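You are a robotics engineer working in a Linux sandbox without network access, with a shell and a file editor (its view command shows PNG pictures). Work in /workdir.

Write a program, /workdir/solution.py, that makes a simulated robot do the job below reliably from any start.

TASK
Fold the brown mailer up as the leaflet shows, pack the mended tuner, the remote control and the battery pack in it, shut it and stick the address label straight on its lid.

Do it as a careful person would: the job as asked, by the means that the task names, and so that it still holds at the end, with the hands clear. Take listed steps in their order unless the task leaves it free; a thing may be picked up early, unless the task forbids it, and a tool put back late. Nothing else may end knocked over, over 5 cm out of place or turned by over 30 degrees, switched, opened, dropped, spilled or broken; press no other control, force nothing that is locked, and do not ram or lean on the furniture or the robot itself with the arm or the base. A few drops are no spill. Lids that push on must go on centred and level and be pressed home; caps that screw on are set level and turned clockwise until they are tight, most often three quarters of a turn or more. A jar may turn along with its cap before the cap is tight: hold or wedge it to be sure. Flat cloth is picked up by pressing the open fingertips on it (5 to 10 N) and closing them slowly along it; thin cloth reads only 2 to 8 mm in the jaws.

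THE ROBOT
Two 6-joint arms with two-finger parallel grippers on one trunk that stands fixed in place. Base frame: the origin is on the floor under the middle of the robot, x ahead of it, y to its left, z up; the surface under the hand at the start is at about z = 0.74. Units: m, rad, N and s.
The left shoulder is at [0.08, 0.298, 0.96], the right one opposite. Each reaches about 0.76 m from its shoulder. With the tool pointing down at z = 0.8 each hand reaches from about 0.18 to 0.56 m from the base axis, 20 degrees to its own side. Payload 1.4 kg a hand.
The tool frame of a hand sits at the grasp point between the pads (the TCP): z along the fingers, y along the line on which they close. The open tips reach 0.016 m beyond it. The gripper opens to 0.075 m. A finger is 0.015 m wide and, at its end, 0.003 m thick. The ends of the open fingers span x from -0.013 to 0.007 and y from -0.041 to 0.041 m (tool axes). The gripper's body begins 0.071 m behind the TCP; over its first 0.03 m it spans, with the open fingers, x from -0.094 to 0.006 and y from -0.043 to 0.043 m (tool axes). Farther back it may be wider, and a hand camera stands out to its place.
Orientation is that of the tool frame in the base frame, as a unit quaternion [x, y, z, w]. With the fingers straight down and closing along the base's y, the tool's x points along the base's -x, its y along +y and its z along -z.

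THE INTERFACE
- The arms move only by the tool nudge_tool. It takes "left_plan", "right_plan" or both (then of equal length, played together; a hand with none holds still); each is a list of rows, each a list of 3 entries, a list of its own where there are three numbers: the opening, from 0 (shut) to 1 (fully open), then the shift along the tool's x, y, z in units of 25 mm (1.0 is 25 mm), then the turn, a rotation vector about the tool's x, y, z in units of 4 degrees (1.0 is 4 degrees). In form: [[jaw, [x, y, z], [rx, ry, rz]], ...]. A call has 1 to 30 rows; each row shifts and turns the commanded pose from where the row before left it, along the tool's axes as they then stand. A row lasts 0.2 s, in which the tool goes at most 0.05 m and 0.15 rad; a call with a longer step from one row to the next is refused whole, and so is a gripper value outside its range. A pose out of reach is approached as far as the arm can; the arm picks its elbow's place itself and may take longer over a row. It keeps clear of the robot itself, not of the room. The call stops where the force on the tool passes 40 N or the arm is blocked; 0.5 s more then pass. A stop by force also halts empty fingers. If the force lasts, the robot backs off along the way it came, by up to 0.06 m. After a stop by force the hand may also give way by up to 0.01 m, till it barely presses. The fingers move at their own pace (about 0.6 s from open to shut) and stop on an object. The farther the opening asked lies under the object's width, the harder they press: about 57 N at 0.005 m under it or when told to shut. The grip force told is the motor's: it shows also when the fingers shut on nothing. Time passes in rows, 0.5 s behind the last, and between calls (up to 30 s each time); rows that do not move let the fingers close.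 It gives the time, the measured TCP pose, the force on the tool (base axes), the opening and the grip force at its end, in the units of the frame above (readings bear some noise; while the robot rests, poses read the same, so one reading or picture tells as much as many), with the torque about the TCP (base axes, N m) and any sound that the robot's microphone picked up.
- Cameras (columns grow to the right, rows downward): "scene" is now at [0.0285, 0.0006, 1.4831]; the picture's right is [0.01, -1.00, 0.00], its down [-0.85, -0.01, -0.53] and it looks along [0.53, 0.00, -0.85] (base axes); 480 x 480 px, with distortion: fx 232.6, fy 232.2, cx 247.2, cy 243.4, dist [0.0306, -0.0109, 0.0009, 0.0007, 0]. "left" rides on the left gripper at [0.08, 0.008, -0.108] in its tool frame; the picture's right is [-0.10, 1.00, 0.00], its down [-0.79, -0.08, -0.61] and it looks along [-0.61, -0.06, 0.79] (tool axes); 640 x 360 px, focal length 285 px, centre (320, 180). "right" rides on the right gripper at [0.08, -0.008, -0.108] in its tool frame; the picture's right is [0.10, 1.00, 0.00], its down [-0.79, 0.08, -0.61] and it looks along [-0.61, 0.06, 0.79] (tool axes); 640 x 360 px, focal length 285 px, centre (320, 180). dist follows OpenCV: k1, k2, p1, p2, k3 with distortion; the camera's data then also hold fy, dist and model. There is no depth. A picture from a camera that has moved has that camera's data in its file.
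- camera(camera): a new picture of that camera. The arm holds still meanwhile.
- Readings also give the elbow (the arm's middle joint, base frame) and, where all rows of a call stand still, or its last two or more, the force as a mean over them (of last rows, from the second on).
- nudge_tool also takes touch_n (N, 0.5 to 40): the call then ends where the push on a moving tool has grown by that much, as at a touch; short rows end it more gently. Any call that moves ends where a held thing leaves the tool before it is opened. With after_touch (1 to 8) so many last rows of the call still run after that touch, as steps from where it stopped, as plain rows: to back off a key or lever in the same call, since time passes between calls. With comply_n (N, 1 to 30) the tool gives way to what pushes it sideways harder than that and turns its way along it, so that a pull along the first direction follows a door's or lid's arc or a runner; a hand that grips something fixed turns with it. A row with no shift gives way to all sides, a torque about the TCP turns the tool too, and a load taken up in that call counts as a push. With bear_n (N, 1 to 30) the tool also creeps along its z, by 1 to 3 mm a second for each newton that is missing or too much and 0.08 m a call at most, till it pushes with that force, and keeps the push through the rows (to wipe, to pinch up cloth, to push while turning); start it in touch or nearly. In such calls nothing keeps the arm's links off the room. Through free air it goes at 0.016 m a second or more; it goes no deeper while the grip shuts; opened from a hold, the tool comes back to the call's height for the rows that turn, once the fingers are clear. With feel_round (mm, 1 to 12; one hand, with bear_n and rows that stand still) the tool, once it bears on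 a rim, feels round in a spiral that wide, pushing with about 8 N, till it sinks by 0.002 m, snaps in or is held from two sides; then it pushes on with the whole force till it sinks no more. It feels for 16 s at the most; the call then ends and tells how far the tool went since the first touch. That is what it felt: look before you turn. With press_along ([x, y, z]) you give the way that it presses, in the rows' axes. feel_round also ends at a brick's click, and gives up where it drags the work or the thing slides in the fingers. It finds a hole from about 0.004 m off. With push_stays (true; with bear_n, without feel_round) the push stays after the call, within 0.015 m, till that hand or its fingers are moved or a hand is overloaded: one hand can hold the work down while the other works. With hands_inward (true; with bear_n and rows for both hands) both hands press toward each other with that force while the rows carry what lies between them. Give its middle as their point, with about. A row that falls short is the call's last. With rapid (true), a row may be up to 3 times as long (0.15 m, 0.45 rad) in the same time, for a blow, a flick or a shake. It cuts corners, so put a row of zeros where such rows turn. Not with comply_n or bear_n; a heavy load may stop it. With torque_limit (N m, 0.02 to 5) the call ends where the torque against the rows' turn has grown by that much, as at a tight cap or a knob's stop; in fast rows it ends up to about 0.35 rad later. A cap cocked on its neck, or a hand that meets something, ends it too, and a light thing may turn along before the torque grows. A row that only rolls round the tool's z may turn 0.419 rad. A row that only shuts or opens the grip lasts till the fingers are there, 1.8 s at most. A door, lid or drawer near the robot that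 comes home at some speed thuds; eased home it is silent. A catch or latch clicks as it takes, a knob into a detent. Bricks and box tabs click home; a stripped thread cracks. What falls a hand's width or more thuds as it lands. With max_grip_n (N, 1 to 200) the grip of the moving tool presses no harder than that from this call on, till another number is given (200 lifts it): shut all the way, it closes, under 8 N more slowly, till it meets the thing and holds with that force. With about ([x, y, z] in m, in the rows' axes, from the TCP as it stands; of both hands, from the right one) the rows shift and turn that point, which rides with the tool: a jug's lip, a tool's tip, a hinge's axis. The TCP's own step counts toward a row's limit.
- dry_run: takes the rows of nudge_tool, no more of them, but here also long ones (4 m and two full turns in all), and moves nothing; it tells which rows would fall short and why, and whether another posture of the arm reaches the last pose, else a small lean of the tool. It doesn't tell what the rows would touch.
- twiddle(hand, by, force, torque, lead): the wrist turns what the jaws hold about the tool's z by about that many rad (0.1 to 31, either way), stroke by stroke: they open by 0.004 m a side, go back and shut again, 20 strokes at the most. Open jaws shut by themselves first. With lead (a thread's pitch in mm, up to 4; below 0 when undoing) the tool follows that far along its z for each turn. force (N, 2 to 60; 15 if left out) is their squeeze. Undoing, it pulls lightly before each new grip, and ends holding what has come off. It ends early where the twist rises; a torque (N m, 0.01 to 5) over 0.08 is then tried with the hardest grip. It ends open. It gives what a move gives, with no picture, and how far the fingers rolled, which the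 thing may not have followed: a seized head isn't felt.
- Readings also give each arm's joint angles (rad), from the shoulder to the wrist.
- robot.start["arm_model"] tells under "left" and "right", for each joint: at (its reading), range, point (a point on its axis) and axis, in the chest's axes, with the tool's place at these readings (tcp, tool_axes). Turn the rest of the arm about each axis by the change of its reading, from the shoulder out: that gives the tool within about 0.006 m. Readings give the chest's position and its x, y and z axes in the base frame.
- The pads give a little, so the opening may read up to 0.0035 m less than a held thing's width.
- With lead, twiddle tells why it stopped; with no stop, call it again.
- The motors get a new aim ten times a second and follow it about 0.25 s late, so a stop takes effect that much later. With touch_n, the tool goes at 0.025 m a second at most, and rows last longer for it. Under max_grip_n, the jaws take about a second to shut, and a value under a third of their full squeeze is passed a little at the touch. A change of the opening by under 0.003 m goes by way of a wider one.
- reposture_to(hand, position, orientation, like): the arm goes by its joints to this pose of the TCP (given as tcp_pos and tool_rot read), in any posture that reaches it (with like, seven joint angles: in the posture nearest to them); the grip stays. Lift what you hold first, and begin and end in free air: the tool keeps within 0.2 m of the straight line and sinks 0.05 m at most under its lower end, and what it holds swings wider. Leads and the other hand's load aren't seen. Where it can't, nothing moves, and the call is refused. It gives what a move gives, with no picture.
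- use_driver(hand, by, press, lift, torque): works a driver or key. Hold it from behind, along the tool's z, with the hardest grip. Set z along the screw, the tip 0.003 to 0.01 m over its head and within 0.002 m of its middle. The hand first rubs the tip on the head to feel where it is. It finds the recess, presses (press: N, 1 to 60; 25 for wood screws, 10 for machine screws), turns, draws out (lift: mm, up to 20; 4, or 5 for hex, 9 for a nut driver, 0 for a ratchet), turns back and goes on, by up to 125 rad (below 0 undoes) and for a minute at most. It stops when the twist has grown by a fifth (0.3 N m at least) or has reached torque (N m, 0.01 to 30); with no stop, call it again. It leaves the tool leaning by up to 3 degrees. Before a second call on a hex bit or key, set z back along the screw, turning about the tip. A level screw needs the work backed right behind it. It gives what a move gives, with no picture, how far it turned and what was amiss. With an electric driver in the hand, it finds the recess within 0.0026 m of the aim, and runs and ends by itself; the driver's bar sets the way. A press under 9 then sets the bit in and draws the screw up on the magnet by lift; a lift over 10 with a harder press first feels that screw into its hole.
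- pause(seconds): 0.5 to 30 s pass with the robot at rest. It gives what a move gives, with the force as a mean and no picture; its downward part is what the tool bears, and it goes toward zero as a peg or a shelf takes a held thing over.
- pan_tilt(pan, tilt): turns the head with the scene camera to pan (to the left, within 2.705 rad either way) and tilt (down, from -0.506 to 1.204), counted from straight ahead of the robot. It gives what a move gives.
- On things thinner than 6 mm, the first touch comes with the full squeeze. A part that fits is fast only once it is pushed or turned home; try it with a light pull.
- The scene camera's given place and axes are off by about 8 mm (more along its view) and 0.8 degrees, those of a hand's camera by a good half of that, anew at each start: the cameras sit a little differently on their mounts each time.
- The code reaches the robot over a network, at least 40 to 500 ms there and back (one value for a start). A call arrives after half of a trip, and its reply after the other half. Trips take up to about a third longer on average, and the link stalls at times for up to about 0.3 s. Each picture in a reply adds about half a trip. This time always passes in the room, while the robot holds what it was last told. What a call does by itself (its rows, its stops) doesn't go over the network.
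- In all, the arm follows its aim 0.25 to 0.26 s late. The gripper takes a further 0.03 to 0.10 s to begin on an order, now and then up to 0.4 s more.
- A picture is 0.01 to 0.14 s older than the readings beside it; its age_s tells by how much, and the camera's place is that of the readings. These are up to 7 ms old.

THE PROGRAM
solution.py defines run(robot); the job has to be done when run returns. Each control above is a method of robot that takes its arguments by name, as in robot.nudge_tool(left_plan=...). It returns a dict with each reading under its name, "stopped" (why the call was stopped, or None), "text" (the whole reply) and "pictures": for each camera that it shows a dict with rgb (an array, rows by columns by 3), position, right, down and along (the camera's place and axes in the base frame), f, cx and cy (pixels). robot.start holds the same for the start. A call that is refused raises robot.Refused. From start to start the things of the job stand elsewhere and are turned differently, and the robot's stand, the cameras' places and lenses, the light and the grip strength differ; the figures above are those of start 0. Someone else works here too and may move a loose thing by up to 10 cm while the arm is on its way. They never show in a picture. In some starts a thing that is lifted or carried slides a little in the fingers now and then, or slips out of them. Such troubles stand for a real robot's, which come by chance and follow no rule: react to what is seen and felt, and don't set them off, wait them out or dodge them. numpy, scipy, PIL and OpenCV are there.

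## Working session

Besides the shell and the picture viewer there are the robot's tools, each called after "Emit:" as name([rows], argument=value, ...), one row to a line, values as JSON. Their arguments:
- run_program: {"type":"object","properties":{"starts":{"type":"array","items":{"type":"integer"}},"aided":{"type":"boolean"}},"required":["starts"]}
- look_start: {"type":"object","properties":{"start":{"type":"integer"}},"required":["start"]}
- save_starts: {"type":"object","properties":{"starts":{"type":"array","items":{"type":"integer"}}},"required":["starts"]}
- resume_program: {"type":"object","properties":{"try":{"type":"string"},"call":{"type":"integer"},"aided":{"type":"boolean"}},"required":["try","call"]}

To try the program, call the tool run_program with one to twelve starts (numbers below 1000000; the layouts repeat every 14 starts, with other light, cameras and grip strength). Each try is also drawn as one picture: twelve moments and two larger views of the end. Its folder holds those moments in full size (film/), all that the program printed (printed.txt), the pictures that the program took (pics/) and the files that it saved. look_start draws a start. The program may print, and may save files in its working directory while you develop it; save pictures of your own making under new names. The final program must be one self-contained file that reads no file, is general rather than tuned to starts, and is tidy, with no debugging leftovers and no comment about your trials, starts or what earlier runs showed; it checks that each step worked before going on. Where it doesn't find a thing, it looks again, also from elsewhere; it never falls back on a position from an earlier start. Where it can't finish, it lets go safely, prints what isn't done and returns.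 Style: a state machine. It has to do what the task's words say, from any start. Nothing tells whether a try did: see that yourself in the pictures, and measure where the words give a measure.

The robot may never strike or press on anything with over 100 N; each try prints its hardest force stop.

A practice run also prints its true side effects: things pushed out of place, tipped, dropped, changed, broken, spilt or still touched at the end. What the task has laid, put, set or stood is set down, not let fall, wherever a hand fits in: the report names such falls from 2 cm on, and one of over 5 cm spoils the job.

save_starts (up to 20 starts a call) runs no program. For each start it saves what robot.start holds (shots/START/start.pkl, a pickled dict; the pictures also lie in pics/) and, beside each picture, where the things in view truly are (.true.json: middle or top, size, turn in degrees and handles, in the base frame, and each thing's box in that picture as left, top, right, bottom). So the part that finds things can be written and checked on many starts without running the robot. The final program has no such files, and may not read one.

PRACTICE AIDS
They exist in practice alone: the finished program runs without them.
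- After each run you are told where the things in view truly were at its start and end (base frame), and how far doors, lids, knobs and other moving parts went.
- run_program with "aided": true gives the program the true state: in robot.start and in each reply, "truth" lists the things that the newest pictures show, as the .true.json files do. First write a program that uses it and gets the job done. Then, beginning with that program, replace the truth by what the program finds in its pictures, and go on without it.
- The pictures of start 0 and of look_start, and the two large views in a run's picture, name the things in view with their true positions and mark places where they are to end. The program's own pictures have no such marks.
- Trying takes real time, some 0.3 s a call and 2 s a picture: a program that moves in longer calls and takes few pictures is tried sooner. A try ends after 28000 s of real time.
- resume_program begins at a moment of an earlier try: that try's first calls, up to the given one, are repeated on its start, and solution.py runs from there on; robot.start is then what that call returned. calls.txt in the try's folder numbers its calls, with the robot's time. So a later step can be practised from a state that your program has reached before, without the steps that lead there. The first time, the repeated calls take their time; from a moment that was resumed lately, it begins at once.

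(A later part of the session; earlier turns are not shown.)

```bash
cd /workdir; cat src/a_motion.py src/e_bench.py
```

```text
import re
from collections import Counter, namedtuple
from contextlib import suppress
from copy import copy

import cv2
import numpy as np
from scipy import ndimage
from scipy.optimize import least_squares
from scipy.spatial import KDTree
from scipy.spatial.transform import Rotation

# ---------------------------------------------------------------- geometry

X, Y, Z = np.eye(3)
HANDS = ("left", "right")
DOWN = np.diag([-1.0, 1.0, -1.0])
TIP = np.array([0.0, 0.0, 0.016])  # end of the fingers in the tool frame
JAW_MAX = 0.075


def vec(*v):
    return np.array(v, float)


def unit(v):
    return np.asarray(v, float) / np.linalg.norm(v)


def expm(w):
    return cv2.Rodrigues(np.asarray(w, float))[0]


def logm(R):
    return Rotation.from_matrix(R).as_rotvec()


def rot(axis, deg):
    return expm(unit(axis) * np.radians(deg))


def sind(deg):
    return np.sin(np.radians(deg))


def cosd(deg):
    return np.cos(np.radians(deg))


def wrap(deg, period=360.0):
    return (deg + period / 2) % period - period / 2


def ori(yaw=0.0, pitch=0.0, roll=0.0):
    """Fingers down, leaned by pitch toward the heading yaw, then rolled about themselves."""
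    return rot(Z, yaw) @ rot(Y, -pitch) @ DOWN @ rot(Z, roll)


def corners(low, high):
    return np.stack(np.meshgrid(*zip(low, high)), -1).reshape(-1, len(low))


def rod(a, b, radius):
    """Points that span a rod with round ends."""
    ball = radius * np.array([unit(np.subtract(way, 1)) for way in np.ndindex(3, 3, 3) if way != (1, 1, 1)])
    return np.vstack([a + ball, b + ball])


def newton_step(misses, x, size=1e-5):
    """One Gauss-Newton step toward the least squares of misses(x)."""
    r = misses(x)
    J = np.array([misses(x + size * e) - r for e in np.eye(len(x))]).T / size
    return x - np.linalg.lstsq(J, r, rcond=None)[0]


class Failed(Exception):
    """A step did not work."""


def require(condition, otherwise):
    if not condition:
        raise Failed(otherwise)


# ---------------------------------------------------------------- arms

JOINTS = [0, 1, 3, 4, 5, 6]
STIFFNESS = vec(80, 80, 80, 10, 10, 10)  # N m / rad
LAG = vec(0, 0, 0, 0.45, 0.45, 0.45)  # rows by which the wrist follows later than the arm
PLAY = np.radians([0.22, 0.09, 0.0, 0.04, 0.09, 0.08])  # by which a link trails its motor
# An arm's errors: link angles minus motor readings (6), shift of the tool (3), shift and turn of the camera's mount (6).
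ERROR_GUESS = np.r_[np.radians([0.0, 0.0, 0.4, 0.0, 0.0, 0.0]), np.zeros(9)]
ERROR_SPREAD = np.r_[np.radians([0.5, 0.5, 0.5, 3.0, 3.0, 3.0]), [0.002] * 3, [0.004] * 3, [0.008] * 3]
MIDDLE_POSTURE = vec(0.0, 0.55, 1.5, 0.9, 1.57, 0.0)
LIMIT_MARGIN = 0.10
MOST_STRAIN = vec(0.093, 0.27)  # m, rad; a hand that trails its aim by much more counts as blocked
WRIST, CAMERA = vec(-0.044, 0, -0.185), vec(0.08, 0, -0.124)  # from the fingertips, in the tool's axes
FINGER = (((0.007, 0), (-0.007, 0), (-0.04, 0.037), (-0.06, 0.051), (-0.06, 0.085), (0.007, 0.085)),  # x and depth behind the tip
          ((-0.06, 0.051), (-0.094, 0.062), (-0.094, 0.085), (-0.06, 0.085)))


def off_beam(p, R):
    """The nearest place ahead of p at which a hand's camera and wrist clear the beam that carries the arms."""
    needs = [0.15 + np.sqrt(radius ** 2 - max(0, z - 0.89) ** 2) - x
             for (x, _, z), radius in ((p + R @ CAMERA, 0.043), (p + R @ WRIST, 0.062)) if z < 0.89 + radius]
    return p + max([0, *needs]) * X


class Pose:
    """Where the fingertips are to be, the opening, and the force that they are to exert."""

    def __init__(self, p, R, jaw=0.0, push=(0, 0, 0)):
        self.p, self.R, self.jaw, self.push = np.array(p, float), R, jaw, np.array(push, float)

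    def but(self, by=(0, 0, 0), jaw=None, push=(0, 0, 0)):
        return Pose(self.p + by, self.R, self.jaw if jaw is None else jaw, push)

    def toward(self, other, s):
        return Pose(self.p + s * (other.p - self.p), self.R @ expm(s * logm(self.R.T @ other.R)),
                    self.jaw + s * (other.jaw - self.jaw), self.push + s * (other.push - self.push))


class Arm:
    def __init__(self, start, hand):
        model, chest = start["arm_model"][hand], np.array(start["chest position"])
        self.hand = hand
        self.side = 1 if hand == "left" else -1
        self.q0 = np.array(model["at"])[JOINTS]
        self.limits = np.array(model["range"])[JOINTS] + [LIMIT_MARGIN, -LIMIT_MARGIN]
        self.limits[2, 0] = 0.42  # the elbow stays bent
        self.points = np.array(model["point"])[JOINTS] + chest
        self.axes = np.array([unit(model["axis"][j]) for j in JOINTS])
        self.R0 = Rotation.from_matrix(np.array(model["tool_axes"]).T).as_matrix()
        self.p0 = np.array(model["tcp"]) + chest + self.R0 @ TIP
        self.read(start)
        self.sent, self.aim_known = Pose(self.p0 - self.R0 @ TIP, self.R0, self.width), True
        self.way = np.zeros(6)
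        self.set_errors(ERROR_GUESS)
        self.miss = 0.0
        self.q_goal = self.drawn = self.q.copy()
        self.goal = Pose(*self.true_fk(self.q)[:2], self.width)

    def read(self, reply):
        self.q = np.array(reply[self.hand + "_joint angles"])[JOINTS]
        self.width = reply[self.hand + "_gripper_width"]
        self.force = np.array(reply[self.hand + "_ft_force"])

    def aim_is_reading(self, reply):
        self.sent = Pose(reply[self.hand + "_tcp_pos"], Rotation.from_quat(reply[self.hand + "_tool_rot"]).as_matrix(), self.sent.jaw)
        self.aim_known = False

    def chain(self, q):
        """Fingertip place and tool axes, and a point and the direction of each joint's axis."""
        R, t = np.eye(3), np.zeros(3)
        points, axes = np.zeros((6, 3)), np.zeros((6, 3))
        for i in range(6):
            points[i], axes[i] = R @ self.points[i] + t, R @ self.axes[i]
            R = R @ expm(self.axes[i] * (q[i] - self.q0[i]))
            t = points[i] - R @ self.points[i]
        return R @ self.p0 + t, R @ self.R0, points, axes

    def fk(self, q):
        """Fingertip place, tool axes and Jacobian as the robot itself reckons them."""
        p, R, points, axes = self.chain(q)
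        a, r = axes.T, (p - points).T
        return p, R, np.concatenate([a[[1, 2, 0]] * r[[2, 0, 1]] - a[[2, 0, 1]] * r[[1, 2, 0]], a])

    def set_errors(self, errors):
        self.errors, self.offset, self.mount = errors, errors[:6], errors[9:]
        self.shift = errors[6:9] + self.fk(MIDDLE_POSTURE)[0] - self.fk(MIDDLE_POSTURE + self.offset)[0]

    def true_fk(self, q):
        p, R, J = self.fk(q + self.offset)
        return p + self.shift, R, J

    def solve(self, p, R, q=None):
        """Joint readings that bring the fingertips to a pose, and by how much they miss it."""
        q = (self.q_goal if q is None else q).copy()
        weight = vec(1, 1, 1, 0.1, 0.1, 0.1)
        for _ in range(60):
            pc, Rc, J = self.true_fk(q)
            e = weight * np.r_[p - pc, logm(R @ Rc.T)]
            J = weight[:, None] * J
            dq = np.linalg.solve(J.T @ J + 2e-5 * np.eye(6), J.T @ e)
            stuck = ((q <= self.limits[:, 0]) & (dq < 0)) | ((q >= self.limits[:, 1]) & (dq > 0))
            if stuck.any():
                J[:, stuck] = 0
                dq = np.linalg.solve(J.T @ J + 2e-5 * np.eye(6), J.T @ e)
            if np.abs(dq).max() < 1e-4:
                break
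            q = np.clip(q + dq * min(1.0, 0.3 / np.abs(dq).max()), *self.limits.T)
        return q, np.linalg.norm(e)

    def reaches(self, pose):
        """Whether the hand can take a pose, clear of the beam that carries the arms."""
        wrist, camera = pose.p + pose.R @ WRIST, pose.p + pose.R @ CAMERA
        return wrist[0] > 0.215 and camera[0] > 0.19 and self.solve(pose.p, pose.R, self.facing(pose.p))[1] < 0.001

    def by_joints(self, pose):
        """A way to a pose on which the joints turn evenly, so that it stays within reach, and the hand does not sink."""
        last, lowest = self.solve(pose.p, pose.R, self.facing(pose.p))[0], min(self.goal.p[2], pose.p[2])
        way = [Pose(*self.true_fk(q)[:2], pose.jaw) for q in np.linspace(self.q_goal, last, 12)]
        return [step.but(max(0, lowest - step.p[2]) * Z) for step in way]

    def facing(self, p):
        """The middle posture, turned toward a point."""
        return MIDDLE_POSTURE + np.radians([self.bearing(p), 0, 0, 0, 0, 0])

    def bearing(self, p):
        return np.degrees(np.arctan2(p[1] - self.points[0, 1], p[0] - self.points[0, 0]))

    def friction(self, q):
        """How far each joint trails its aim (rad); the shoulder's share grows with its load."""
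        shoulder = np.clip(0.0165 + 0.016 * np.sin(q[1]), 0.010, 0.031)
        return vec(0.005, shoulder, 0.0175, 0.015, 0.0125, 0.0125) + PLAY

    @property
    def now(self):
        return Pose(*self.true_fk(self.q - PLAY * self.way)[:2], self.goal.jaw)

    def parts(self):
        """The arm as it stands, as convex clouds of points."""
        p, R, points, axes = self.chain(self.q + self.offset)
        wrist = p + R @ WRIST
        shoulder, elbow, forearm = [point + axes[3] * (axes[3] @ (wrist - point)) for point in points[1:4]]
        hand = [[(x, s * (self.width / 2 + thick), -d) for x, d in profile for thick in (0, 0.003 + 0.28 * d)] for s in (1, -1) for profile in FINGER]
        hand += [corners((-0.096, -0.05, -0.125), (0.008, 0.05, -0.075)), rod(WRIST, vec(-0.044, 0, -0.13), 0.036),
                 rod(vec(-0.02, 0, -0.138), CAMERA, 0.014), rod(CAMERA, CAMERA + [0.01, 0, -0.015], 0.028)]
        parts = [p + np.array(part) @ R.T for part in hand]
        parts += [rod(wrist, wrist + self.side * 0.07 * axes[4], 0.042), rod(wrist, forearm, 0.048), rod(forearm, elbow, 0.05), rod(elbow, shoulder, 0.06)]
        return [part + self.shift for part in parts]

    def aims(self, poses, lead):
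        """Aims for a run of poses; each joint's aim leads by its friction and by the push asked for."""
        aims = []
        if not self.goal.push.any():
            self.drawn = self.q - PLAY * self.way
        for pose in poses:
            q, miss = self.solve(pose.p, pose.R)
            self.miss = max(self.miss, miss)
            J = self.fk(q)[2]
            give = J[:3].T @ pose.push / STIFFNESS
            give /= max(1.0, *np.linalg.norm((J @ give).reshape(2, 3), axis=1) / MOST_STRAIN)
            change = q + 0.2 * give - self.drawn
            moving = np.abs(change) > 0.002
            self.way = np.where(moving, np.sign(change), self.way)
            self.drawn = self.drawn + change * moving
            aim = np.clip(q + lead * self.way * self.friction(q) + give + LAG * (q - self.q_goal), *(self.limits + [-0.03, 0.03]).T)
            p, R, _ = self.fk(aim)
            aims.append(Pose(off_beam(p, R) - R @ TIP, R, pose.jaw))
            self.q_goal, self.goal = q, pose
        return aims

    def row(self, aim):
        shift = self.sent.R.T @ (aim.p - self.sent.p)
        turn = np.degrees(logm(self.sent.R.T @ aim.R))
        self.sent = aim
        return [float(np.clip(aim.jaw / JAW_MAX, 0, 1)), (shift / 0.025).tolist(), (turn / 4).tolist()]


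def between(first, keys, shift, turn, load=np.inf):
    """Fills in steps between keys, each {arm: Pose}, so that none is longer than the bounds."""
    last, steps = dict(first), []
    for key in keys:
        n = 1
        for arm, pose in key.items():
            was = last[arm]
            size = max(np.linalg.norm(pose.p - was.p) / shift, np.linalg.norm(logm(was.R.T @ pose.R)) / turn,
                       np.linalg.norm(pose.push - was.push) / load)
            n = max(n, int(np.ceil(size - 1e-6)))
        steps += [{arm: was.toward(key.get(arm, was), i / n) for arm, was in last.items()} for i in range(1, n + 1)]
        last.update(key)
    return steps


class Body:
    def __init__(self, robot):
        self.robot = robot
        self.arms = {hand: Arm(robot.start, hand) for hand in HANDS}
        self.left, self.right = self.arms["left"], self.arms["right"]
        self.both = (self.left, self.right)
        self.reply = robot.start
        self.clicks, self.still = 0, False

    def other(self, arm):
        return self.right if arm is self.left else self.left

    def take(self, reply):
        self.reply = reply
        self.clicks += sum(line.count("click") for line in reply["text"].splitlines() if line.startswith("heard"))
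        for arm in self.both:
            arm.read(reply)
            if "commanded pose is now the measured one" in reply["text"] or arm.hand + " hand out of reach" in reply["text"]:
                arm.aim_is_reading(reply)

    def agree_on_aims(self):
        """After a stop or a row that fell short the robot's aim is known only roughly, so it is set anew."""
        for arm in self.both:
            if not arm.aim_known:
                with suppress(self.robot.Refused):
                    reply = self.robot.reposture_to(hand=arm.hand, position=arm.sent.p.tolist(), like=self.reply[arm.hand + "_joint angles"],
                                                    orientation=Rotation.from_matrix(arm.sent.R).as_quat().tolist())
                    arm.aim_known = True
                    self.take(reply)

    def move(self, *keys, speed=0.12, rest=1, lead=1.0, **options):
        """Goes through keys, each {arm: Pose}; the arms of one key arrive together."""
        arms = [arm for arm in self.arms.values() if any(arm in key for key in keys)]
        steps = between({arm: arm.goal for arm in arms}, keys, 0.2 * speed, min(0.1, 0.02 + speed), min(2.5, 40 * speed))
        steps += steps[-1:] * rest
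        for i in range(0, len(steps), 26):
            aims = zip(*[arm.aims([step[arm] for step in steps[i:i + 26]], lead) for arm in arms])
            self.play([dict(zip(arms, aim)) for aim in aims], options)

    def settle(self):
        """Waits till the arms have stopped swinging."""
        for _ in range(5):
            if self.still:
                return
            before = [arm.q for arm in self.both]
            self.take(self.robot.pause(seconds=0.5))
            self.still = np.allclose(before, [arm.q for arm in self.both], atol=0.0065)

    def catch_up(self, arms, within=0.004):
        """Hands that friction has held back pull harder, till they are level with their goals."""
        for _ in range(3):
            behind = {arm: (arm.goal.p - arm.now.p) * [1, 1, 0] for arm in arms}
            if max(np.linalg.norm(lag) for lag in behind.values()) < within:
                return
            self.move({arm: arm.goal.but(push=arm.goal.push + np.clip(170 * lag, -3, 3)) for arm, lag in behind.items()}, speed=0.03)

    def grip(self, arms, jaw, force=200, rest=3):
        """Sets the opening of some hands, which otherwise go on as they are."""
        self.move({arm: arm.goal.but(jaw=jaw, push=arm.goal.push) for arm in arms}, rest=rest, max_grip_n=force)

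    def play(self, aims, options):
        """Sends aims as rows. Goes on gently after the fingers have lost touch, and once after a jolt; any other stop fails the step."""
        self.still, jolts = False, 0
        while aims:
            before = {arm: arm.sent for arm in self.both}
            aims = between({arm: arm.sent for arm in aims[0]}, aims, 0.049, 0.148)
            plans = {arm.hand + "_plan": [arm.row(aim[arm]) for aim in aims[:30]] for arm in aims[0]}
            self.take(self.robot.nudge_tool(**plans, **options))
            stopped, stop = self.reply["stopped"], re.search(r"stopped in row (\d+).*(left the tool|passed its limit)", self.reply["text"])
            self.agree_on_aims()
            jolts += bool(stop) and stop[2] != "left the tool"
            if stop and jolts < 2:
                aims = [{**before, **aim} for aim in aims[int(stop[1]) - 1:]]
                aims[:1] = between({arm: arm.sent.but(jaw=aim.jaw) for arm, aim in aims[0].items()}, aims[:1], 0.007, 0.06)
            elif stopped:
                for arm in self.both:
                    arm.q_goal, arm.goal = arm.q.copy(), arm.now
                raise Failed(f"the arms were {stopped}")
            else:
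                aims = aims[30:]


# ---------------------------------------------------------------- working at the mailer

TABLE = 0.74
WINGS = LEFT_WING, RIGHT_WING = ("wing", 1), ("wing", -1)


class Bench(Body):
    def __init__(self, robot):
        super().__init__(robot)
        self.head, self.box, self.folds = None, None, dict.fromkeys(PANELS, 0.0)
        self.fast = {}  # the folds that can no longer move
        self.gains = dict.fromkeys((*HANDS, "scene"), np.ones(3))  # of red, green and blue, by camera
        self.visits, self.failures = Counter(), Counter()  # by state

    def parked(self, arm):
        return Pose([0.28, arm.side * 0.42, 1.0], ori(arm.side * 20, 12), JAW_MAX)

    def park(self):
        self.move({arm: self.parked(arm) for arm in self.both}, speed=0.2)

    def look(self, arm=None):
        """A picture from a hand or from the head, with the robot's own parts marked."""
        self.settle()
        name = arm.hand if arm else "scene"
        picture = self.robot.camera(camera=name)["pictures"][name]
        view = HandView(picture, arm) if arm else View(picture)
        view.balance(self.gains[name])
        if self.head and not arm:
            view.p, view.R = self.head
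        grey = view.rgb[..., 0] < 1.5 * view.rgb[..., 2] + 10
        view.robot = grown(silhouette(view, [SLAB] + self.left.parts() + self.right.parts()), 8 if arm else 3) & grey
        return view

    def measure_colours(self, camera, views):
        """Takes the colour cast out of a camera's pictures, by the flat blank that some of them show."""
        card = self.box.patch((-0.06, 0.24), (-0.09, 0.09), CARD)
        self.gains[camera] = CARD_COLOUR / np.median(np.vstack([view.samples(card, view.raw) for view in views]), 0)
        for view in views:
            view.balance(self.gains[camera])

    def viewpoint(self, arm, target, turn, pitch, roll, distance):
        """A pose in which the hand's camera looks at a point, pitched no further than the arm needs."""
        for more in range(0, 60, 5):
            R = ori(arm.bearing(target) + arm.side * turn, pitch + more, arm.side * roll)
            pose = Pose(target - R @ (CAMERA + distance * unit([-0.61, 0, 0.79])), R, JAW_MAX)
            pose.p += [max(0, 0.2 - (pose.p + R @ CAMERA)[0], 0.22 - (pose.p + R @ WRIST)[0]), 0, max(0, target[2] + 0.05 - pose.p[2])]
            if arm.reaches(pose):
                break
        return pose

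    def find_blank(self):
        """The head looks for the flat blank; gives its picture."""
        self.park()
        for pan, tilt in ((0.0, 1.05), (0.15, 1.15), (-0.15, 0.95)):
            self.take(self.robot.pan_tilt(pan=pan, tilt=tilt))
            self.head, self.box, self.still = None, Frame([0.35, 0, TABLE], 0), False
            view = self.look()
            self.measure_colours("scene", [view])
            self.box = match_creases(view, self.box, 0.2, np.arange(-50, 51, 2))[0]
            self.measure_colours("scene", [view])
            if read_blank(view, self.box):
                return view
        raise Failed("the flat mailer is not to be seen")

    def measure_arms(self):
        """Each hand's camera looks at the blank from several sides, which tells where the fingers truly are."""
        views = {arm: [] for arm in self.both}
        for arm in self.both:
            nearer = min(0, 0.4 * arm.side * self.box.o[1]) * vec(1, -arm.side, 0) + 0.01 * self.failures["survey"] * X
            for u, v, *outlook in ((0.0, 0.0, 15, -15, -10, 0.26), (0.01, 0.03, -25, 5, 20, 0.22), (0.03, 0.0, 5, -10, 70, 0.22),
                                   (0.0, -0.05, 5, 20, 0, 0.23), (0.11, 0.02, 25, 0, -20, 0.24), (0.02, 0.08, 30, -10, -40, 0.21)):
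                self.move({arm: self.viewpoint(arm, self.box.out([u, arm.side * v, 0]) + nearer, *outlook)}, speed=0.18)
                views[arm].append(self.look(arm))
            self.measure_colours(arm.hand, views[arm])
            self.move({arm: arm.goal.but(by=0.08 * Z)}, {arm: self.parked(arm)}, speed=0.2)
        read = [view for arm in self.both for view in read_hand_views(views[arm], self.box)]
        self.box = fit_arms(read, self.box, {arm: find_fingertips(views[arm]) for arm in self.both})
        require(len(agreeing(read, self.box)) >= 8, "the two hands' pictures of the mailer do not agree")

    def measure_head(self, earlier):
        """Places the head's camera by the blank, which must not have moved since an earlier picture; gives the new one."""
        view = self.look()
        require(read_blank(view, self.box) and np.median(np.abs(line_misses(view, self.box, earlier.seen))) < 0.6,
                "the mailer moved while the arms were measured")
        self.head = view.p, view.R
        return view

    def match_mailer(self, reach, guesses):
        """All cameras look where the mailer lies and how its panels stand, searching from guessed folds by {panel: degrees either way}."""
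        views = [self.look(arm) for arm in (*self.both, None)]
        reach = {panel: deg for panel, deg in reach.items() if panel not in self.fast}
        frame, folds, fit = max((track_mailer(views, self.box, {**guess, **self.fast}, reach) for guess in guesses), key=lambda found: found[2])
        require(fit > 0.2, "the mailer does not look as it should")
        self.box = frame
        self.folds.update({panel: folds[panel] for panel in ("lid", *WINGS, *reach)} | self.fast)
        return views

    def locate(self, *loose, within=0.05):
        """Looks at the mailer; the loose panels may stand well off where they are expected."""
        before = self.box
        self.match_mailer({"back": 6} | {panel: {"back": 12, "front": 12, "lid": 18}.get(panel, 32) for panel in loose}, [self.folds])
        require(np.linalg.norm(self.box.o - before.o) < within, "the mailer has moved")

    # -- poses and small skills

    def at(self, p, R, jaw=0.0, push=(0, 0, 0), finger=0):
        """A pose given in the mailer's axes; with finger 1 or -1, p is the place of that fingertip."""
        R = self.box.R @ R
        return Pose(self.box.out(p) - finger * jaw / 2 * R[:, 1], R, jaw, self.box.R @ vec(*push))

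    def on(self, panel, folds, p, R, jaw=0.0, push=(0, 0, 0), finger=0):
        """A pose given on the flat blank, carried along with a panel."""
        turn, shift = placement(panel, folds)
        return self.at(turn @ vec(*p) + shift, turn @ R, jaw, turn @ vec(*push), finger)

    def hold_down(self, arm, pose, force):
        self.move({arm: pose.but(0.012 * Z)}, speed=0.15)
        self.move({arm: pose}, speed=0.025)
        self.move({arm: pose.but(push=-force * Z)})

    def let_up(self, arm, height=0.03):
        self.move({arm: arm.goal.but()}, {arm: arm.goal.but(height * Z)})

    def let_go(self, arms, jaw):
        """Hands ease off where they are and open."""
        self.move({arm: arm.now for arm in arms}, lead=0)
        self.move({arm: arm.goal.but(jaw=jaw) for arm in arms}, rest=3, lead=0, max_grip_n=200)

    def lies_at(self, goal, distance=0.012, angle=4):
        return np.linalg.norm(goal.o - self.box.o) < distance and abs(goal.yaw - self.box.yaw) < angle

    def slide(self, arms, goal, down=0.0):
        """Hands that have hold of the mailer slide it to a frame."""
        start = self.box
        grips = {arm: (start.into(arm.goal.p), start.R.T @ arm.goal.R, arm.goal.jaw, -down * Z) for arm in arms}
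        keys = []
        for share in np.linspace(0.2, 1, 5):
            self.box = start.toward(goal, share)
            keys.append({arm: self.at(*grip) for arm, grip in grips.items()})
        self.move(*keys, speed=0.07)

    def slide_home(self, arm, goal):
        """A hand that has hold of the mailer slides it till it is seen to lie at a frame."""
        for _ in range(3):
            if self.lies_at(goal):
                return
            self.slide([arm], goal)
            self.locate()

    def bear_on(self, arm, force):
        """A hand that has hold of the mailer presses it on the table."""
        self.move({arm: arm.goal.but(push=-0.6 * force * Z)}, speed=0.04)
        self.move({arm: arm.goal.but(arm.now.p - arm.goal.p, push=-force * Z)})

    def drag(self, goal, u, v, z):
        """Both hands press on the mailer, one each side of its middle, and slide it to a frame."""
        def spot(arm, share):
            return self.box.toward(goal, share).out([u, arm.side * v, z])

        def hands(share, up=0.0, down=0.0, pull=0.0):
            return {arm: Pose(spot(arm, share) + up * Z, ori(-arm.side * 60, 24), 0.0,
                              pull * unit(spot(arm, share + 0.01) - spot(arm, share)) - down * Z) for arm in self.both}

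        for _ in range(3):
            if self.lies_at(goal):
                return
            self.move(hands(0, 0.06), speed=0.2)
            self.locate()
            self.move(hands(0, 0.012))
            self.move(hands(0), hands(0, down=4), speed=0.025)
            self.move(*[hands(share, down=4, pull=2) for share in np.linspace(0, 1, 6)], speed=0.06)
            self.catch_up(self.both)
            self.move(hands(1), hands(1, 0.07))
            self.box = goal
            self.locate(within=0.2)
        require(self.lies_at(goal, 0.02, 7), "the mailer could not be slid into place")
```

```bash
cd /workdir; cat src/k_label.py src/d_mailer.py; diff old/src_105/j_lid.py src/j_lid.py
```

```text
# ---------------------------------------------------------------- the address label

FEEDER_TOP = TABLE + 0.075
LID_TOP = 0.078
LABEL_BEND = -0.0167  # from the label's middle to where it bends when its lip is lifted
LAID_PART = Thing("laid part of the label", 0.066, 0.1, 0.0, "white")
LABEL_PLACE = vec(0.002, -0.02, LID_TOP)
SCOOP = ((18, 0.027), (30, 0.027), (45, 0.029), (65, 0.032))  # the lip's angle, and the finger's distance from the bend


def by_lip(label, hand, deg, slope, jaw=0.0, by=(0, 0, 0), radius=0.032):
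    """The lower finger under a corner of a label's lip, which is lifted by deg; hand is 1 for the left corner and -1 for the right one."""
    R = label.R @ rot(Y, slope) @ ori(0, 90, 90 * hand)
    pad = vec(LABEL_BEND - radius * cosd(deg), 0.04 * hand, radius * sind(deg)) + jaw / 2 * vec(sind(slope), 0, cosd(slope))
    return Pose(label.out(pad + by) + 0.014 * R[:, 2], R, jaw)


class Label(Lid):
    peeled_from = None  # the label's frame on the feeder, while the right hand should be holding it
    label_corner, label_is_laid, label_is_straight = 1, False, False

    def turn_parcel(self):
        self.drag(self.labelling_place, 0.0, 0.07, LID_TOP)
        self.park()
        return "press_label" if self.label_is_laid else "peel_label"

    def on_feeder(self, view, near):
        """The label's frame, its lip toward -u, or None if the feeder does not hold it."""
        frame, match = find_thing(view, LABEL, near, 0.12, 45)
        if match < LABEL.sure:
            return None
        strip, black = np.mgrid[0.058:0.085:5j, -0.04:0.04:9j, 0:1].T[0], colour_layers(view)["black"]
        ways = [Frame(frame.o, wrap(frame.yaw + turn)) for turn in (0, 90, 180, 270) if abs(wrap(frame.yaw + turn)) < 75]
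        return max(ways, key=lambda way: view.warp(way.out(strip), black).mean())

    def view_feeder(self, near):
        self.move({self.right: self.viewpoint(self.right, near.o + 0.04 * X, 0, -20, 0, 0.24)}, speed=0.18)
        return self.on_feeder(self.look(self.right), near)

    def peel_label(self):
        """The right hand scoops up a corner of the label's lip, pinches it and pulls, rolling a little so that it peels from that corner."""
        right = self.right
        label = self.view_feeder(self.seek(LABEL, right, FEEDER_TOP))
        require(label, "the label is not on its feeder")
        farther = 1 if label.yaw < 0 else -1
        pinch = by_lip(label, farther, 70, 70)
        hand = self.label_corner = farther if right.solve(pinch.p, pinch.R, right.facing(pinch.p))[1] < 0.001 else -farther
        slope = np.interp(by_lip(label, hand, 0, 90).p[0], (0.22, 0.25), (82, 70))  # steeper beside the beam
        self.move({right: by_lip(label, hand, 10, slope, 0.04, (-0.01, 0, 0.05))}, speed=0.18, max_grip_n=200)
        self.move(*[{right: by_lip(label, hand, 10, slope, 0.04, (-0.014, 0, z))} for z in (0.025, 0.005)], speed=0.05)
        self.move(*[{right: by_lip(label, hand, deg, slope, 0.04, radius=radius)} for deg, radius in SCOOP], speed=0.03)
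        self.move({right: by_lip(label, hand, slope, slope)}, speed=0.02, rest=3)
        self.peeled_from = label
        self.move({right: by_lip(label, hand, 78, 78).but(push=4 * Z)}, speed=0.04)
        taut = right.now
        for rolls in ((1, 2, 3, 4, 5), (5, 7, 9), (9, 12), (12, 16)):
            for roll in rolls:
                pull = np.interp(roll, (1, 5, 16), (6, 10, 14))
                self.move({right: Pose(taut.p, rot(label.R[:, 0], hand * roll) @ taut.R, 0.0, label.R @ vec(-0.2 * pull, 0.5 * roll * hand, pull))}, speed=0.04)
            self.move({right: taut.but(0.02 * Z)}, speed=0.04)
            if right.now.p[2] > taut.p[2] + 0.009:
                self.move({right: taut.but(0.1 * Z)})
                return "lay_label"
        self.peeled_from = None
        raise Failed("the label does not come off its feeder")

    def check_feeder(self):
        """The fingers cannot feel the label, so the head looks whether it has left the feeder."""
        if find_thing(self.look(), LABEL, self.peeled_from, 0.04, 30)[1] < 1:
            return "lay_label"
        self.peeled_from = None
        return "peel_label"

    def on_label(self, u, v, z=0.0, jaw=0.0):
        return self.at(LABEL_PLACE + [u, v, z], ori(-75, 40), jaw)

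    def lay_label(self):
        """The label is laid on the lid far edge first, straightened by sight and pressed on by the left hand."""
        left, right = self.both

        def held(x, z):
            return {right: by_lip(aim, self.label_corner, 45, 45, by=(x, 0, z))}

        self.move({left: self.on_label(0.025, 0.07, 0.06, JAW_MAX)}, speed=0.2)
        self.locate()
        aim = Frame(self.box.out(LABEL_PLACE), self.box.yaw)
        self.move(held(0.0, 0.13), held(0.02, 0.08))
        self.move(*[held(x, z) for x, z in ((0.032, 0.056), (0.026, 0.046), (0.012, 0.032), (0.003, 0.016), (0, 0.003))], speed=0.03)
        wanted = Frame(aim.out(-LABEL_BEND * X), aim.yaw)
        for _ in range(4):
            seen, match = find_thing(self.look(left), LAID_PART, wanted, 0.03, 20)
            require(match > 0.7 or self.visits["check_feeder"], "the label is not in the fingers")
            if match < 0.7 or abs(seen.yaw - wanted.yaw) < 1.2 and np.linalg.norm(seen.o - wanted.o) < 0.006:
                break
            aim = Frame(wanted.out(seen.into(aim.o)), aim.yaw + wanted.yaw - seen.yaw)
            self.move(held(0, 0.003), speed=0.02)
        self.move({left: self.on_label(0.02, 0, 0.03)})
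        self.peeled_from, self.label_is_laid = None, True
        self.hold_down(left, self.on_label(0.02, 0), 5)
        self.move({right: by_lip(aim, self.label_corner, 45, 45, 0.012, (0, 0, 0.004))}, speed=0.03, rest=3)
        self.move({right: by_lip(aim, self.label_corner, 42, 45, 0.012, radius=0.064)}, speed=0.03)
        self.move({right: by_lip(aim, self.label_corner, 60, 55, 0.012, radius=0.104)})
        self.let_up(left)
        self.move({right: right.goal.but(vec(0, -0.1, 0.02))}, {right: self.parked(right)}, speed=0.2)
        return "press_label"

    def label_on_lid(self):
        """The label's frame on the lid as the left hand sees it, or None."""
        place = Frame(self.box.out(LABEL_PLACE), self.box.yaw)
        self.move({self.left: self.viewpoint(self.left, place.out((0, -0.04, 0)), -15, -10, 0, 0.24)})
        self.locate()
        frame, match = find_thing(self.look(self.left), LABEL, place, 0.06, 45)
        return frame if match > 1.1 else None

    def press_label(self):
        left, label = self.left, self.label_on_lid()
        require(label, "the label is not on the lid")
        for u, v in np.mgrid[0.033:-0.033:3j, -0.033:0.033:3j].reshape(2, -1).T:
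            dab = Pose(label.out((u, v, 0)), self.box.R @ ori(-75, 35))
            self.move({left: dab.but(0.015 * Z)}, rest=0)
            self.move({left: dab}, {left: dab.but(push=-4 * Z)}, speed=0.03)
            self.move({left: dab}, {left: dab.but(0.015 * Z)}, rest=0)
        label = self.label_on_lid()
        require(label, "the label did not stay on the lid")
        self.label_is_straight = abs(wrap(label.yaw - self.box.yaw, 90)) < 5
        self.park()
        return "done"


# ---------------------------------------------------------------- the mailer as it folds

def panel_table():
    """Each panel's parent, hinge point, hinge axis and outline, all on the flat blank. Paired panels are (name, side)."""
    def both_sides(*half):
        return list(half) + [(u, -v) for u, v in half[::-1]]

    table = {"floor": (None, (0, 0), Y, both_sides((-0.064, 0.103), (0.064, 0.103))),
             "front": ("floor", (-0.064, 0), Y, both_sides((-0.064, 0.1005), (-0.137, 0.1005))),
             "back": ("floor", (0.064, 0), -Y, both_sides((0.064, 0.1005), (0.1377, 0.1005))),
             "lid": ("back", (0.1377, 0), -Y, both_sides((0.1377, 0.092), (0.262, 0.092))),
             "tuck": ("lid", (0.262, 0), -Y, both_sides((0.262, 0.088), (0.305, 0.088), (0.323, 0.08), (0.3295, 0.062)))}
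    for s in (1, -1):
        def add(name, parent, hinge, *outline):
            table[name, s] = (parent, (0, s * hinge), s * X, [(u, s * v) for u, v in outline])

        for name, t in (("front", -1), ("back", 1)):
            ear = (0.067, 0.1005), (0.067, 0.157), (0.071, 0.161), (0.119, 0.161), (0.133, 0.136), (0.1346, 0.1005)
            add(name + " ear", name, 0.1005, *[(t * u, v) for u, v in ear])
        add("outer", "floor", 0.103, (-0.0653, 0.103), (-0.0653, 0.1766), (0.0653, 0.1766), (0.0653, 0.103))
        add("top", ("outer", s), 0.1766, (-0.061, 0.1766), (-0.061, 0.1833), (0.061, 0.1833), (0.061, 0.1766))
        add("inner", ("top", s), 0.1833, (-0.061, 0.1833), (-0.058, 0.254), (0.058, 0.254), (0.061, 0.1833))
        add("wing", "lid", 0.092, (0.141, 0.092), (0.165, 0.132), (0.193, 0.157), (0.232, 0.157), (0.2554, 0.092))
    return {name: (parent, vec(*hinge, CARD / 2), axis, np.array([(u, v, CARD / 2) for u, v in outline]))
            for name, (parent, hinge, axis, outline) in table.items()}


PANELS = panel_table()


def placement(panel, folds):
    """The turn and shift that take a panel from the flat blank to where the folds (degrees by panel) put it."""
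    parent, hinge, axis, _ = PANELS[panel]
    if parent is None:
        return np.eye(3), np.zeros(3)
    R, t = placement(parent, folds)
    turn = rot(axis, folds.get(panel, 0.0))
    return R @ turn, t + R @ (hinge - turn @ hinge)


def folded(panel, folds, points):
    R, t = placement(panel, folds)
    return np.asarray(points, float) @ R.T + t


def crease_moment(deg, length):
    """The moment (N m) with which a crease of some length resists its first folding."""
    return 1.1 * length * np.clip(deg / 10, 0, 1)
5a6
> WING_CLAMP = 0.012  # an opening in which the wing's spring holds the lid, and from which the wing springs back square
83,84c84
<         self.move({right: self.cup(right, 50, 0.066, 0.004, -0.004, 3, 1.4)}, speed=0.02, rest=4, max_grip_n=60)
<         require(holds(right, (0.004, 0.012)), "the lid and its wing are not between the fingers")
---
>         self.move({right: self.cup(right, 50, 0.066, WING_CLAMP, inward=3, closing=1.4)}, speed=0.02, rest=4, max_grip_n=60)
86,87c86,87
<         self.move({left: self.cup(left, 50, 0.1), right: self.cup(right, 50, 0.066, 0.004, -0.004).but(push=-1.5 * Z)}, {left: self.cup(left, 50, 0.15)}, speed=0.05)
<         self.folds.update({"lid": 50, LEFT_WING: 86, RIGHT_WING: 172})
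---
>         self.move({left: self.cup(left, 50, 0.1), right: self.cup(right, 50, 0.066, WING_CLAMP).but(push=-1.5 * Z)}, {left: self.cup(left, 50, 0.15)}, speed=0.05)
>         self.folds.update({"lid": 50, LEFT_WING: 86, RIGHT_WING: 156})
100c100
<                     right: self.cup(right, lid, 0.066, 0.004, -0.004).but(push=-self.box.R @ force * (1, 1, 0.6) - 1.5 * Z)}
---
>                     right: self.cup(right, lid, 0.066, WING_CLAMP).but(push=-self.box.R @ force * (1, 1, 0.6) - 1.5 * Z)}
```

```bash
cd /workdir; cat src/h_sides.py
```

```text
# ---------------------------------------------------------------- the ears and the side walls

THREE_CARDS = (0.007, 0.0115)
EAR_GAP = 0.0095  # an opening in which two ears can slide
EAR_PUSH = {  # where an ear is pushed, and the fingers' lean and pitch by the ear's angle
    "front": (-0.104, {-10: (46, 24), 60: (56, 22), 120: (62, 12), 165: (66, 3)}),
    "back": (0.095, {-10: (46, 15), 30: (56, 15), 90: (63, 20), 135: (67, 26), 165: (67, 31)})}


def sideways(s, lean, pitch):
    """Fingers pitched forward and leaned so that they point in from the side s."""
    return rot(X, -s * lean) @ ori(0, pitch)


def rolled(s, outer, over):
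    """The folds of a side whose top and inner wall together have come over by an angle."""
    return {("outer", s): outer, ("top", s): min(over, 95), ("inner", s): max(over - 95, 0)}


class Sides(Walls):
    @property
    def rolling_hand(self):
        """The hand whose side is the next to be finished, if any."""
        return next((arm for arm in self.both if ("outer", arm.side) not in self.fast), None)

    def beside(self, arm, u, v, z, lean, pitch, jaw=0.0, push=(0, 0, 0)):
        return {arm: self.at((u, arm.side * v, z), sideways(arm.side, lean, pitch), jaw, push)}

    def astride(self, arm, jaw=0.0, down=0.0, lean=0.0, up=0.0, u=-0.038, pitch=38):
        """The fingers deep on both sides of the hand's own side of the mailer, the palm's edge on its top."""
        s, R = arm.side, ori(0, pitch)
        tip = vec(u, -s * 0.003, 0.069) + R @ vec(-0.006, 0, 0.077 - up)
        return {arm: self.at(s * 0.103 * Y + rot(X, -s * lean) @ tip, rot(X, -s * 1.15 * lean) @ R, jaw, -down * Z)}

    def by_wall(self, arm, jaw=0.0, down=0.0, lean=0.0, up=0.0):
        """A pinch on the middle of the hand's own finished side wall."""
        s = arm.side
        return {arm: self.at(vec(0.01, s * 0.104, up) + rot(X, -s * lean) @ vec(0, -s * 0.0045, 0.028), rot(X, -s * 1.1 * lean) @ ori(0, 38), jaw, -down * Z)}

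    def on_ear(self, arm, wall, deg, load=1.0, radius=0.041):
        s, (u, leans) = arm.side, EAR_PUSH[wall]
        turn, shift = placement((wall + " ear", s), {wall: self.folds[wall], (wall + " ear", s): deg})
        R = sideways(s, *[np.interp(deg, list(leans), column) for column in zip(*leans.values())])
        return {arm: self.at(turn @ vec(u, s * (0.1005 + radius), -0.005) + shift, R, 0.0, load * crease_moment(deg, 0.067) / radius * turn[:, 2])}

    def fold_ear(self, arm, wall, to=174):
        """An ear is folded in; it springs back by about half."""
        ear, rest = (wall + " ear", arm.side), 0.53 * (to - 8)
        for _ in range(2):
            now = self.folds[ear]
            if now > rest - 10:
                return
            self.move(self.beside(arm, 0.0, 0.18, 0.07, 50, 15), self.on_ear(arm, wall, now - 15, 0, 0.08), self.on_ear(arm, wall, now - 30, 0, 0.075), speed=0.15)
            self.locate("back")
            self.move(self.on_ear(arm, wall, now - 30, 0))
            self.move(*[self.on_ear(arm, wall, deg) for deg in np.linspace(now, to, 9)], speed=0.07)
            self.move(*[self.on_ear(arm, wall, deg, load) for deg, load in zip(np.linspace(to, rest - 35, 6), (0.8, 0.6, 0.3, 0, 0, 0))])
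            self.folds[ear] = rest
            self.locate(ear)
        require(self.folds[ear] > rest - 18, "an ear does not stay folded")

    def hold_right_ears(self):
        """The right hand folds its ears in and takes both between its fingers, which holds the two walls up."""
        left, right = self.both
        self.fold_ear(right, "front")
        self.fold_ear(right, "back", 130)
        self.move(self.beside(right, -0.005, 0.17, 0.08, 45, 25), self.beside(right, -0.01, 0.13, 0.105, 10, 35, 0.07), self.beside(right, -0.01, 0.112, 0.105, 0, 38, 0.07))
        self.locate("back")
        self.move(self.beside(right, 0.03, 0.11, 0.036, 0, 50, 0.07), speed=0.08)
        self.move(self.beside(right, 0.032, 0.1, 0.032, 0, 50, EAR_GAP), rest=3, speed=0.012)
        self.move(self.astride(right, EAR_GAP, pitch=52), self.astride(right, EAR_GAP, 6, pitch=54), speed=0.025)
        self.move({left: left.goal.but(jaw=0.04)}, rest=4, max_grip_n=200)
        self.move({left: left.goal.but(self.box.R @ vec(0, 0.03, 0.06))})
        return "square_back_wall"

    def square_back_wall(self):
        """The left hand pulls the wall upright by the lid's wing, the right one clamps its ears, and the lid is bent back out of the sides' way."""
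        left, right = self.both

        def round_wing(back, jaw, out=0.0, wing=20):
            return {left: self.by_wing(left, back, self.folds["lid"], wing, 18, jaw, out=out)}

        self.move({left: self.at((-0.02, 0.17, 0.14), ori(-70, 45), 0.06)}, round_wing(self.folds["back"], 0.06, 0.055), speed=0.15)
        self.locate("front", "back")
        require(self.folds["front"] > 78, "the front wall fell back")
        self.move(round_wing(self.folds["back"], 0.06, 0.045), round_wing(self.folds["back"], 0.06, wing=12), speed=0.08)
        self.move(round_wing(84, 0.006, wing=0), {**round_wing(92, 0.006, wing=0), **self.astride(right, EAR_GAP, 8)}, speed=0.04, rest=2)
        self.folds["back"] = 89
        self.locate("back")
        if self.folds["back"] < 86.5:
            self.move({left: left.goal.but(-min(0.012, 0.12 * cosd(self.folds["back"])) * self.box.R[:, 0])}, speed=0.04)
        self.grip([right], 0.0)
        require(holds(right, ONE_CARD), "the ears are not between the fingers")
        self.move({**self.astride(right, down=9), **round_wing(89, 0.06, 0.012)}, rest=3)
        self.move({left: left.goal.but(0.055 * self.box.R[:, 0])}, speed=0.06)
        self.move(round_wing(89, 0.06, 0.012), round_wing(89, 0.06, 0.055),
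                  {left: self.at((0.0, 0.19, 0.15 if self.side_is_up(left) else 0.11), ori(-70, 50, -30))}, speed=0.15)
        self.locate("back")
        if self.box.o[0] - 0.0035 * self.box.yaw < 0.412:  # the left arm would be cramped
            self.slide([right], self.side_place, 3)
            self.locate()
        self.move(self.astride(right, down=9), speed=0.04)
        self.match_mailer({"front": 45, "back": 12}, [self.folds])
        require(min(self.folds["front"], self.folds["back"]) > 80, "the ears do not hold the walls up")
        return "raise_side"

    def raise_side(self):
        """With the ears in, the holding hand tips the mailer so that the other one gets under the side, and raises it."""
        arm = self.rolling_hand
        s = arm.side

        def hold(lean):
            return self.astride(self.right, down=9, lean=lean) if arm is self.left else self.by_wall(self.left, down=4 if lean else 12, lean=lean)

        def on_outer(deg, lean, radius, load=1.0):
            turn, shift = placement(("outer", s), {("outer", s): deg})
            return {arm: self.at(turn @ vec(-0.01, s * (0.103 + radius), -0.004) + shift, sideways(s, lean, 22), 0.0, load * 0.14 / radius * turn[:, 2])}

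        if self.side_is_up(arm):
            self.move(self.beside(arm, 0.02, 0.26, 0.15, 35, 20), self.beside(arm, 0.0, 0.24, 0.06, 60, 22), on_outer(28, 65, 0.075, 0))
            self.move(on_outer(55, 70, 0.06, 0), speed=0.06)
            self.folds["outer", s] = 54
            return "roll_side"
        self.fold_ear(arm, "front")
        self.fold_ear(arm, "back")
        self.move(self.beside(arm, 0.0, 0.18, 0.085, 45, 20))
        for lean in (14, 17):
            self.move(self.beside(arm, 0.03, 0.268, 0.1, 28, 20))
            self.locate()
            self.move(hold(lean), speed=0.05)
            self.move(self.beside(arm, 0.03, 0.268, 0.05, 28, 20), self.beside(arm, 0.02, 0.225, 0.048, 40, 22), speed=0.06)
            self.move({**hold(10), **self.beside(arm, 0.0, 0.185, 0.042, 58, 22)}, {**hold(0), **on_outer(42, 68, 0.065)}, speed=0.05)
            self.folds["outer", s] = 38
            self.locate(("outer", s))
            if self.side_is_up(arm):
                break
            self.move(self.beside(arm, 0.03, 0.268, 0.06, 40, 20))
        require(self.side_is_up(arm), "the finger did not get under the side")
        self.move(on_outer(58, 68, 0.06), on_outer(75, 70, 0.056), on_outer(88, 70, 0.056), speed=0.05)
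        require(np.linalg.norm(arm.now.p - arm.goal.p) < 0.03, "the side does not come up")
        self.move(on_outer(55, 70, 0.06, 0), speed=0.06)
        self.folds["outer", s] = 54
        return "roll_side"

    def roll_side(self):
        """One finger leads the inner wall over and down; the other one backs the outer wall, and the two close on them."""
        arm, self.clicks = self.rolling_hand, 0
        s = arm.side

        def lead(outer, over, radius, lean, force):
            turn, shift = placement(("inner", s), rolled(s, outer, over))
            return {arm: self.at(turn @ vec(-0.016, s * (0.1833 + radius), -0.002) + shift, sideways(s, lean, 24), 0.06, force * turn[:, 2], -s)}

        def span(over, below, radius):
            inside = folded(("inner", s), rolled(s, 90, over), (-0.01, s * (0.1833 + radius), -CARD / 2))
            outside = folded(("outer", s), rolled(s, 90, over), (-0.01, s * (0.1766 - below), 0))
            gap = outside - inside
            lean = np.degrees(np.arctan2(-gap[2], s * gap[1]))
            return {arm: self.at((inside + outside) / 2, sideways(s, lean, 22), np.linalg.norm(gap), -2 * Z)}

        self.move(lead(52, 0, 0.035, 72, 0), speed=0.06, rest=2)
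        self.locate(("outer", s))
        self.move(lead(70, 0, 0.036, 72, 1), lead(90, 0, 0.036, 72, 2), lead(90, 35, 0.038, 68, 3), lead(90, 70, 0.042, 45, 3), speed=0.05)
        self.folds.update({("outer", s): 90, ("top", s): 60, ("inner", s): max(12, self.folds["inner", s])})
        self.locate(("top", s))
        self.move(span(95, 0.022, 0.045), span(120, 0.026, 0.048), speed=0.04, max_grip_n=40)
        self.move(span(150, 0.035, 0.048), span(180, 0.045, 0.045), speed=0.04)
        self.grip([arm], 0.0, 40)
        require(holds(arm, THREE_CARDS), "the inner wall did not come down against the ears")
        self.folds.update({("top", s): 90, ("inner", s): 90})
        return "latch_side"

    def retake_side(self):
        self.take_wall(self.rolling_hand)
        return "latch_side"

    def latch_side(self):
        """The palm presses the rolled side down till its tabs click into the floor, at last with the other hand off, so that the walls can settle."""
        arm = self.rolling_hand

        def clicks_under(force):
            self.move(self.astride(arm, 0.013, force, u=-0.028), speed=0.04)
            self.grip([arm], 0.0, 40)
            self.grip([arm], 0.013, rest=4)
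            return self.clicks >= 2

        self.grip([arm], 0.011)
        self.locate()
        self.move(self.astride(arm, 0.011, up=0.02, u=-0.028), speed=0.05)
        self.move(self.astride(arm, 0.011, u=-0.028), self.astride(arm, 0.011, 6, u=-0.028), speed=0.025)
        latched = any(clicks_under(force) for force in (11, 14))
        self.leave_wall(self.other(arm))
        require(latched or any(clicks_under(force) for force in (14, 17, 20, 22, 22)), "the side's tabs did not click home")
        clicks_under(19)
        self.move(self.astride(arm, 0.013, u=-0.028, up=0.004), speed=0.05)
        self.leave_wall(arm)
        return "finish_side"

    def finish_side(self):
        arm = self.rolling_hand
        self.fast |= {"front": 85} | {(name, arm.side): 90 for name in ("front ear", "back ear", "outer", "top", "inner")}
        return "change_sides" if arm is self.left else "turn_tray"

    def change_sides(self):
        """The left hand holds the mailer by its finished side."""
        left = self.left
        self.take_wall(left)
        self.move(self.by_wall(left, up=0.002))
        self.slide([left], self.second_place)
        self.move(self.by_wall(left, down=12))
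        self.locate(("front ear", -1), ("back ear", -1))
        return "raise_side"

    def take_wall(self, arm):
        def above(share):
            return {arm: self.by_wall(arm, 0.045)[arm].but(share * self.box.R @ vec(-0.02, 0, 0.075))}

        self.move(above(1), speed=0.18)
        self.locate()
        self.move(above(0.8), self.by_wall(arm, 0.03), speed=0.08)
        self.grip([arm], 0.0)
        require(holds(arm, THREE_CARDS), "the side wall is not between the fingers")

    def leave_wall(self, arm):
        self.let_go([arm], 0.04)
        self.move({arm: arm.goal.but(self.box.R @ vec(-0.025, 0, 0.085))}, speed=0.08)
```

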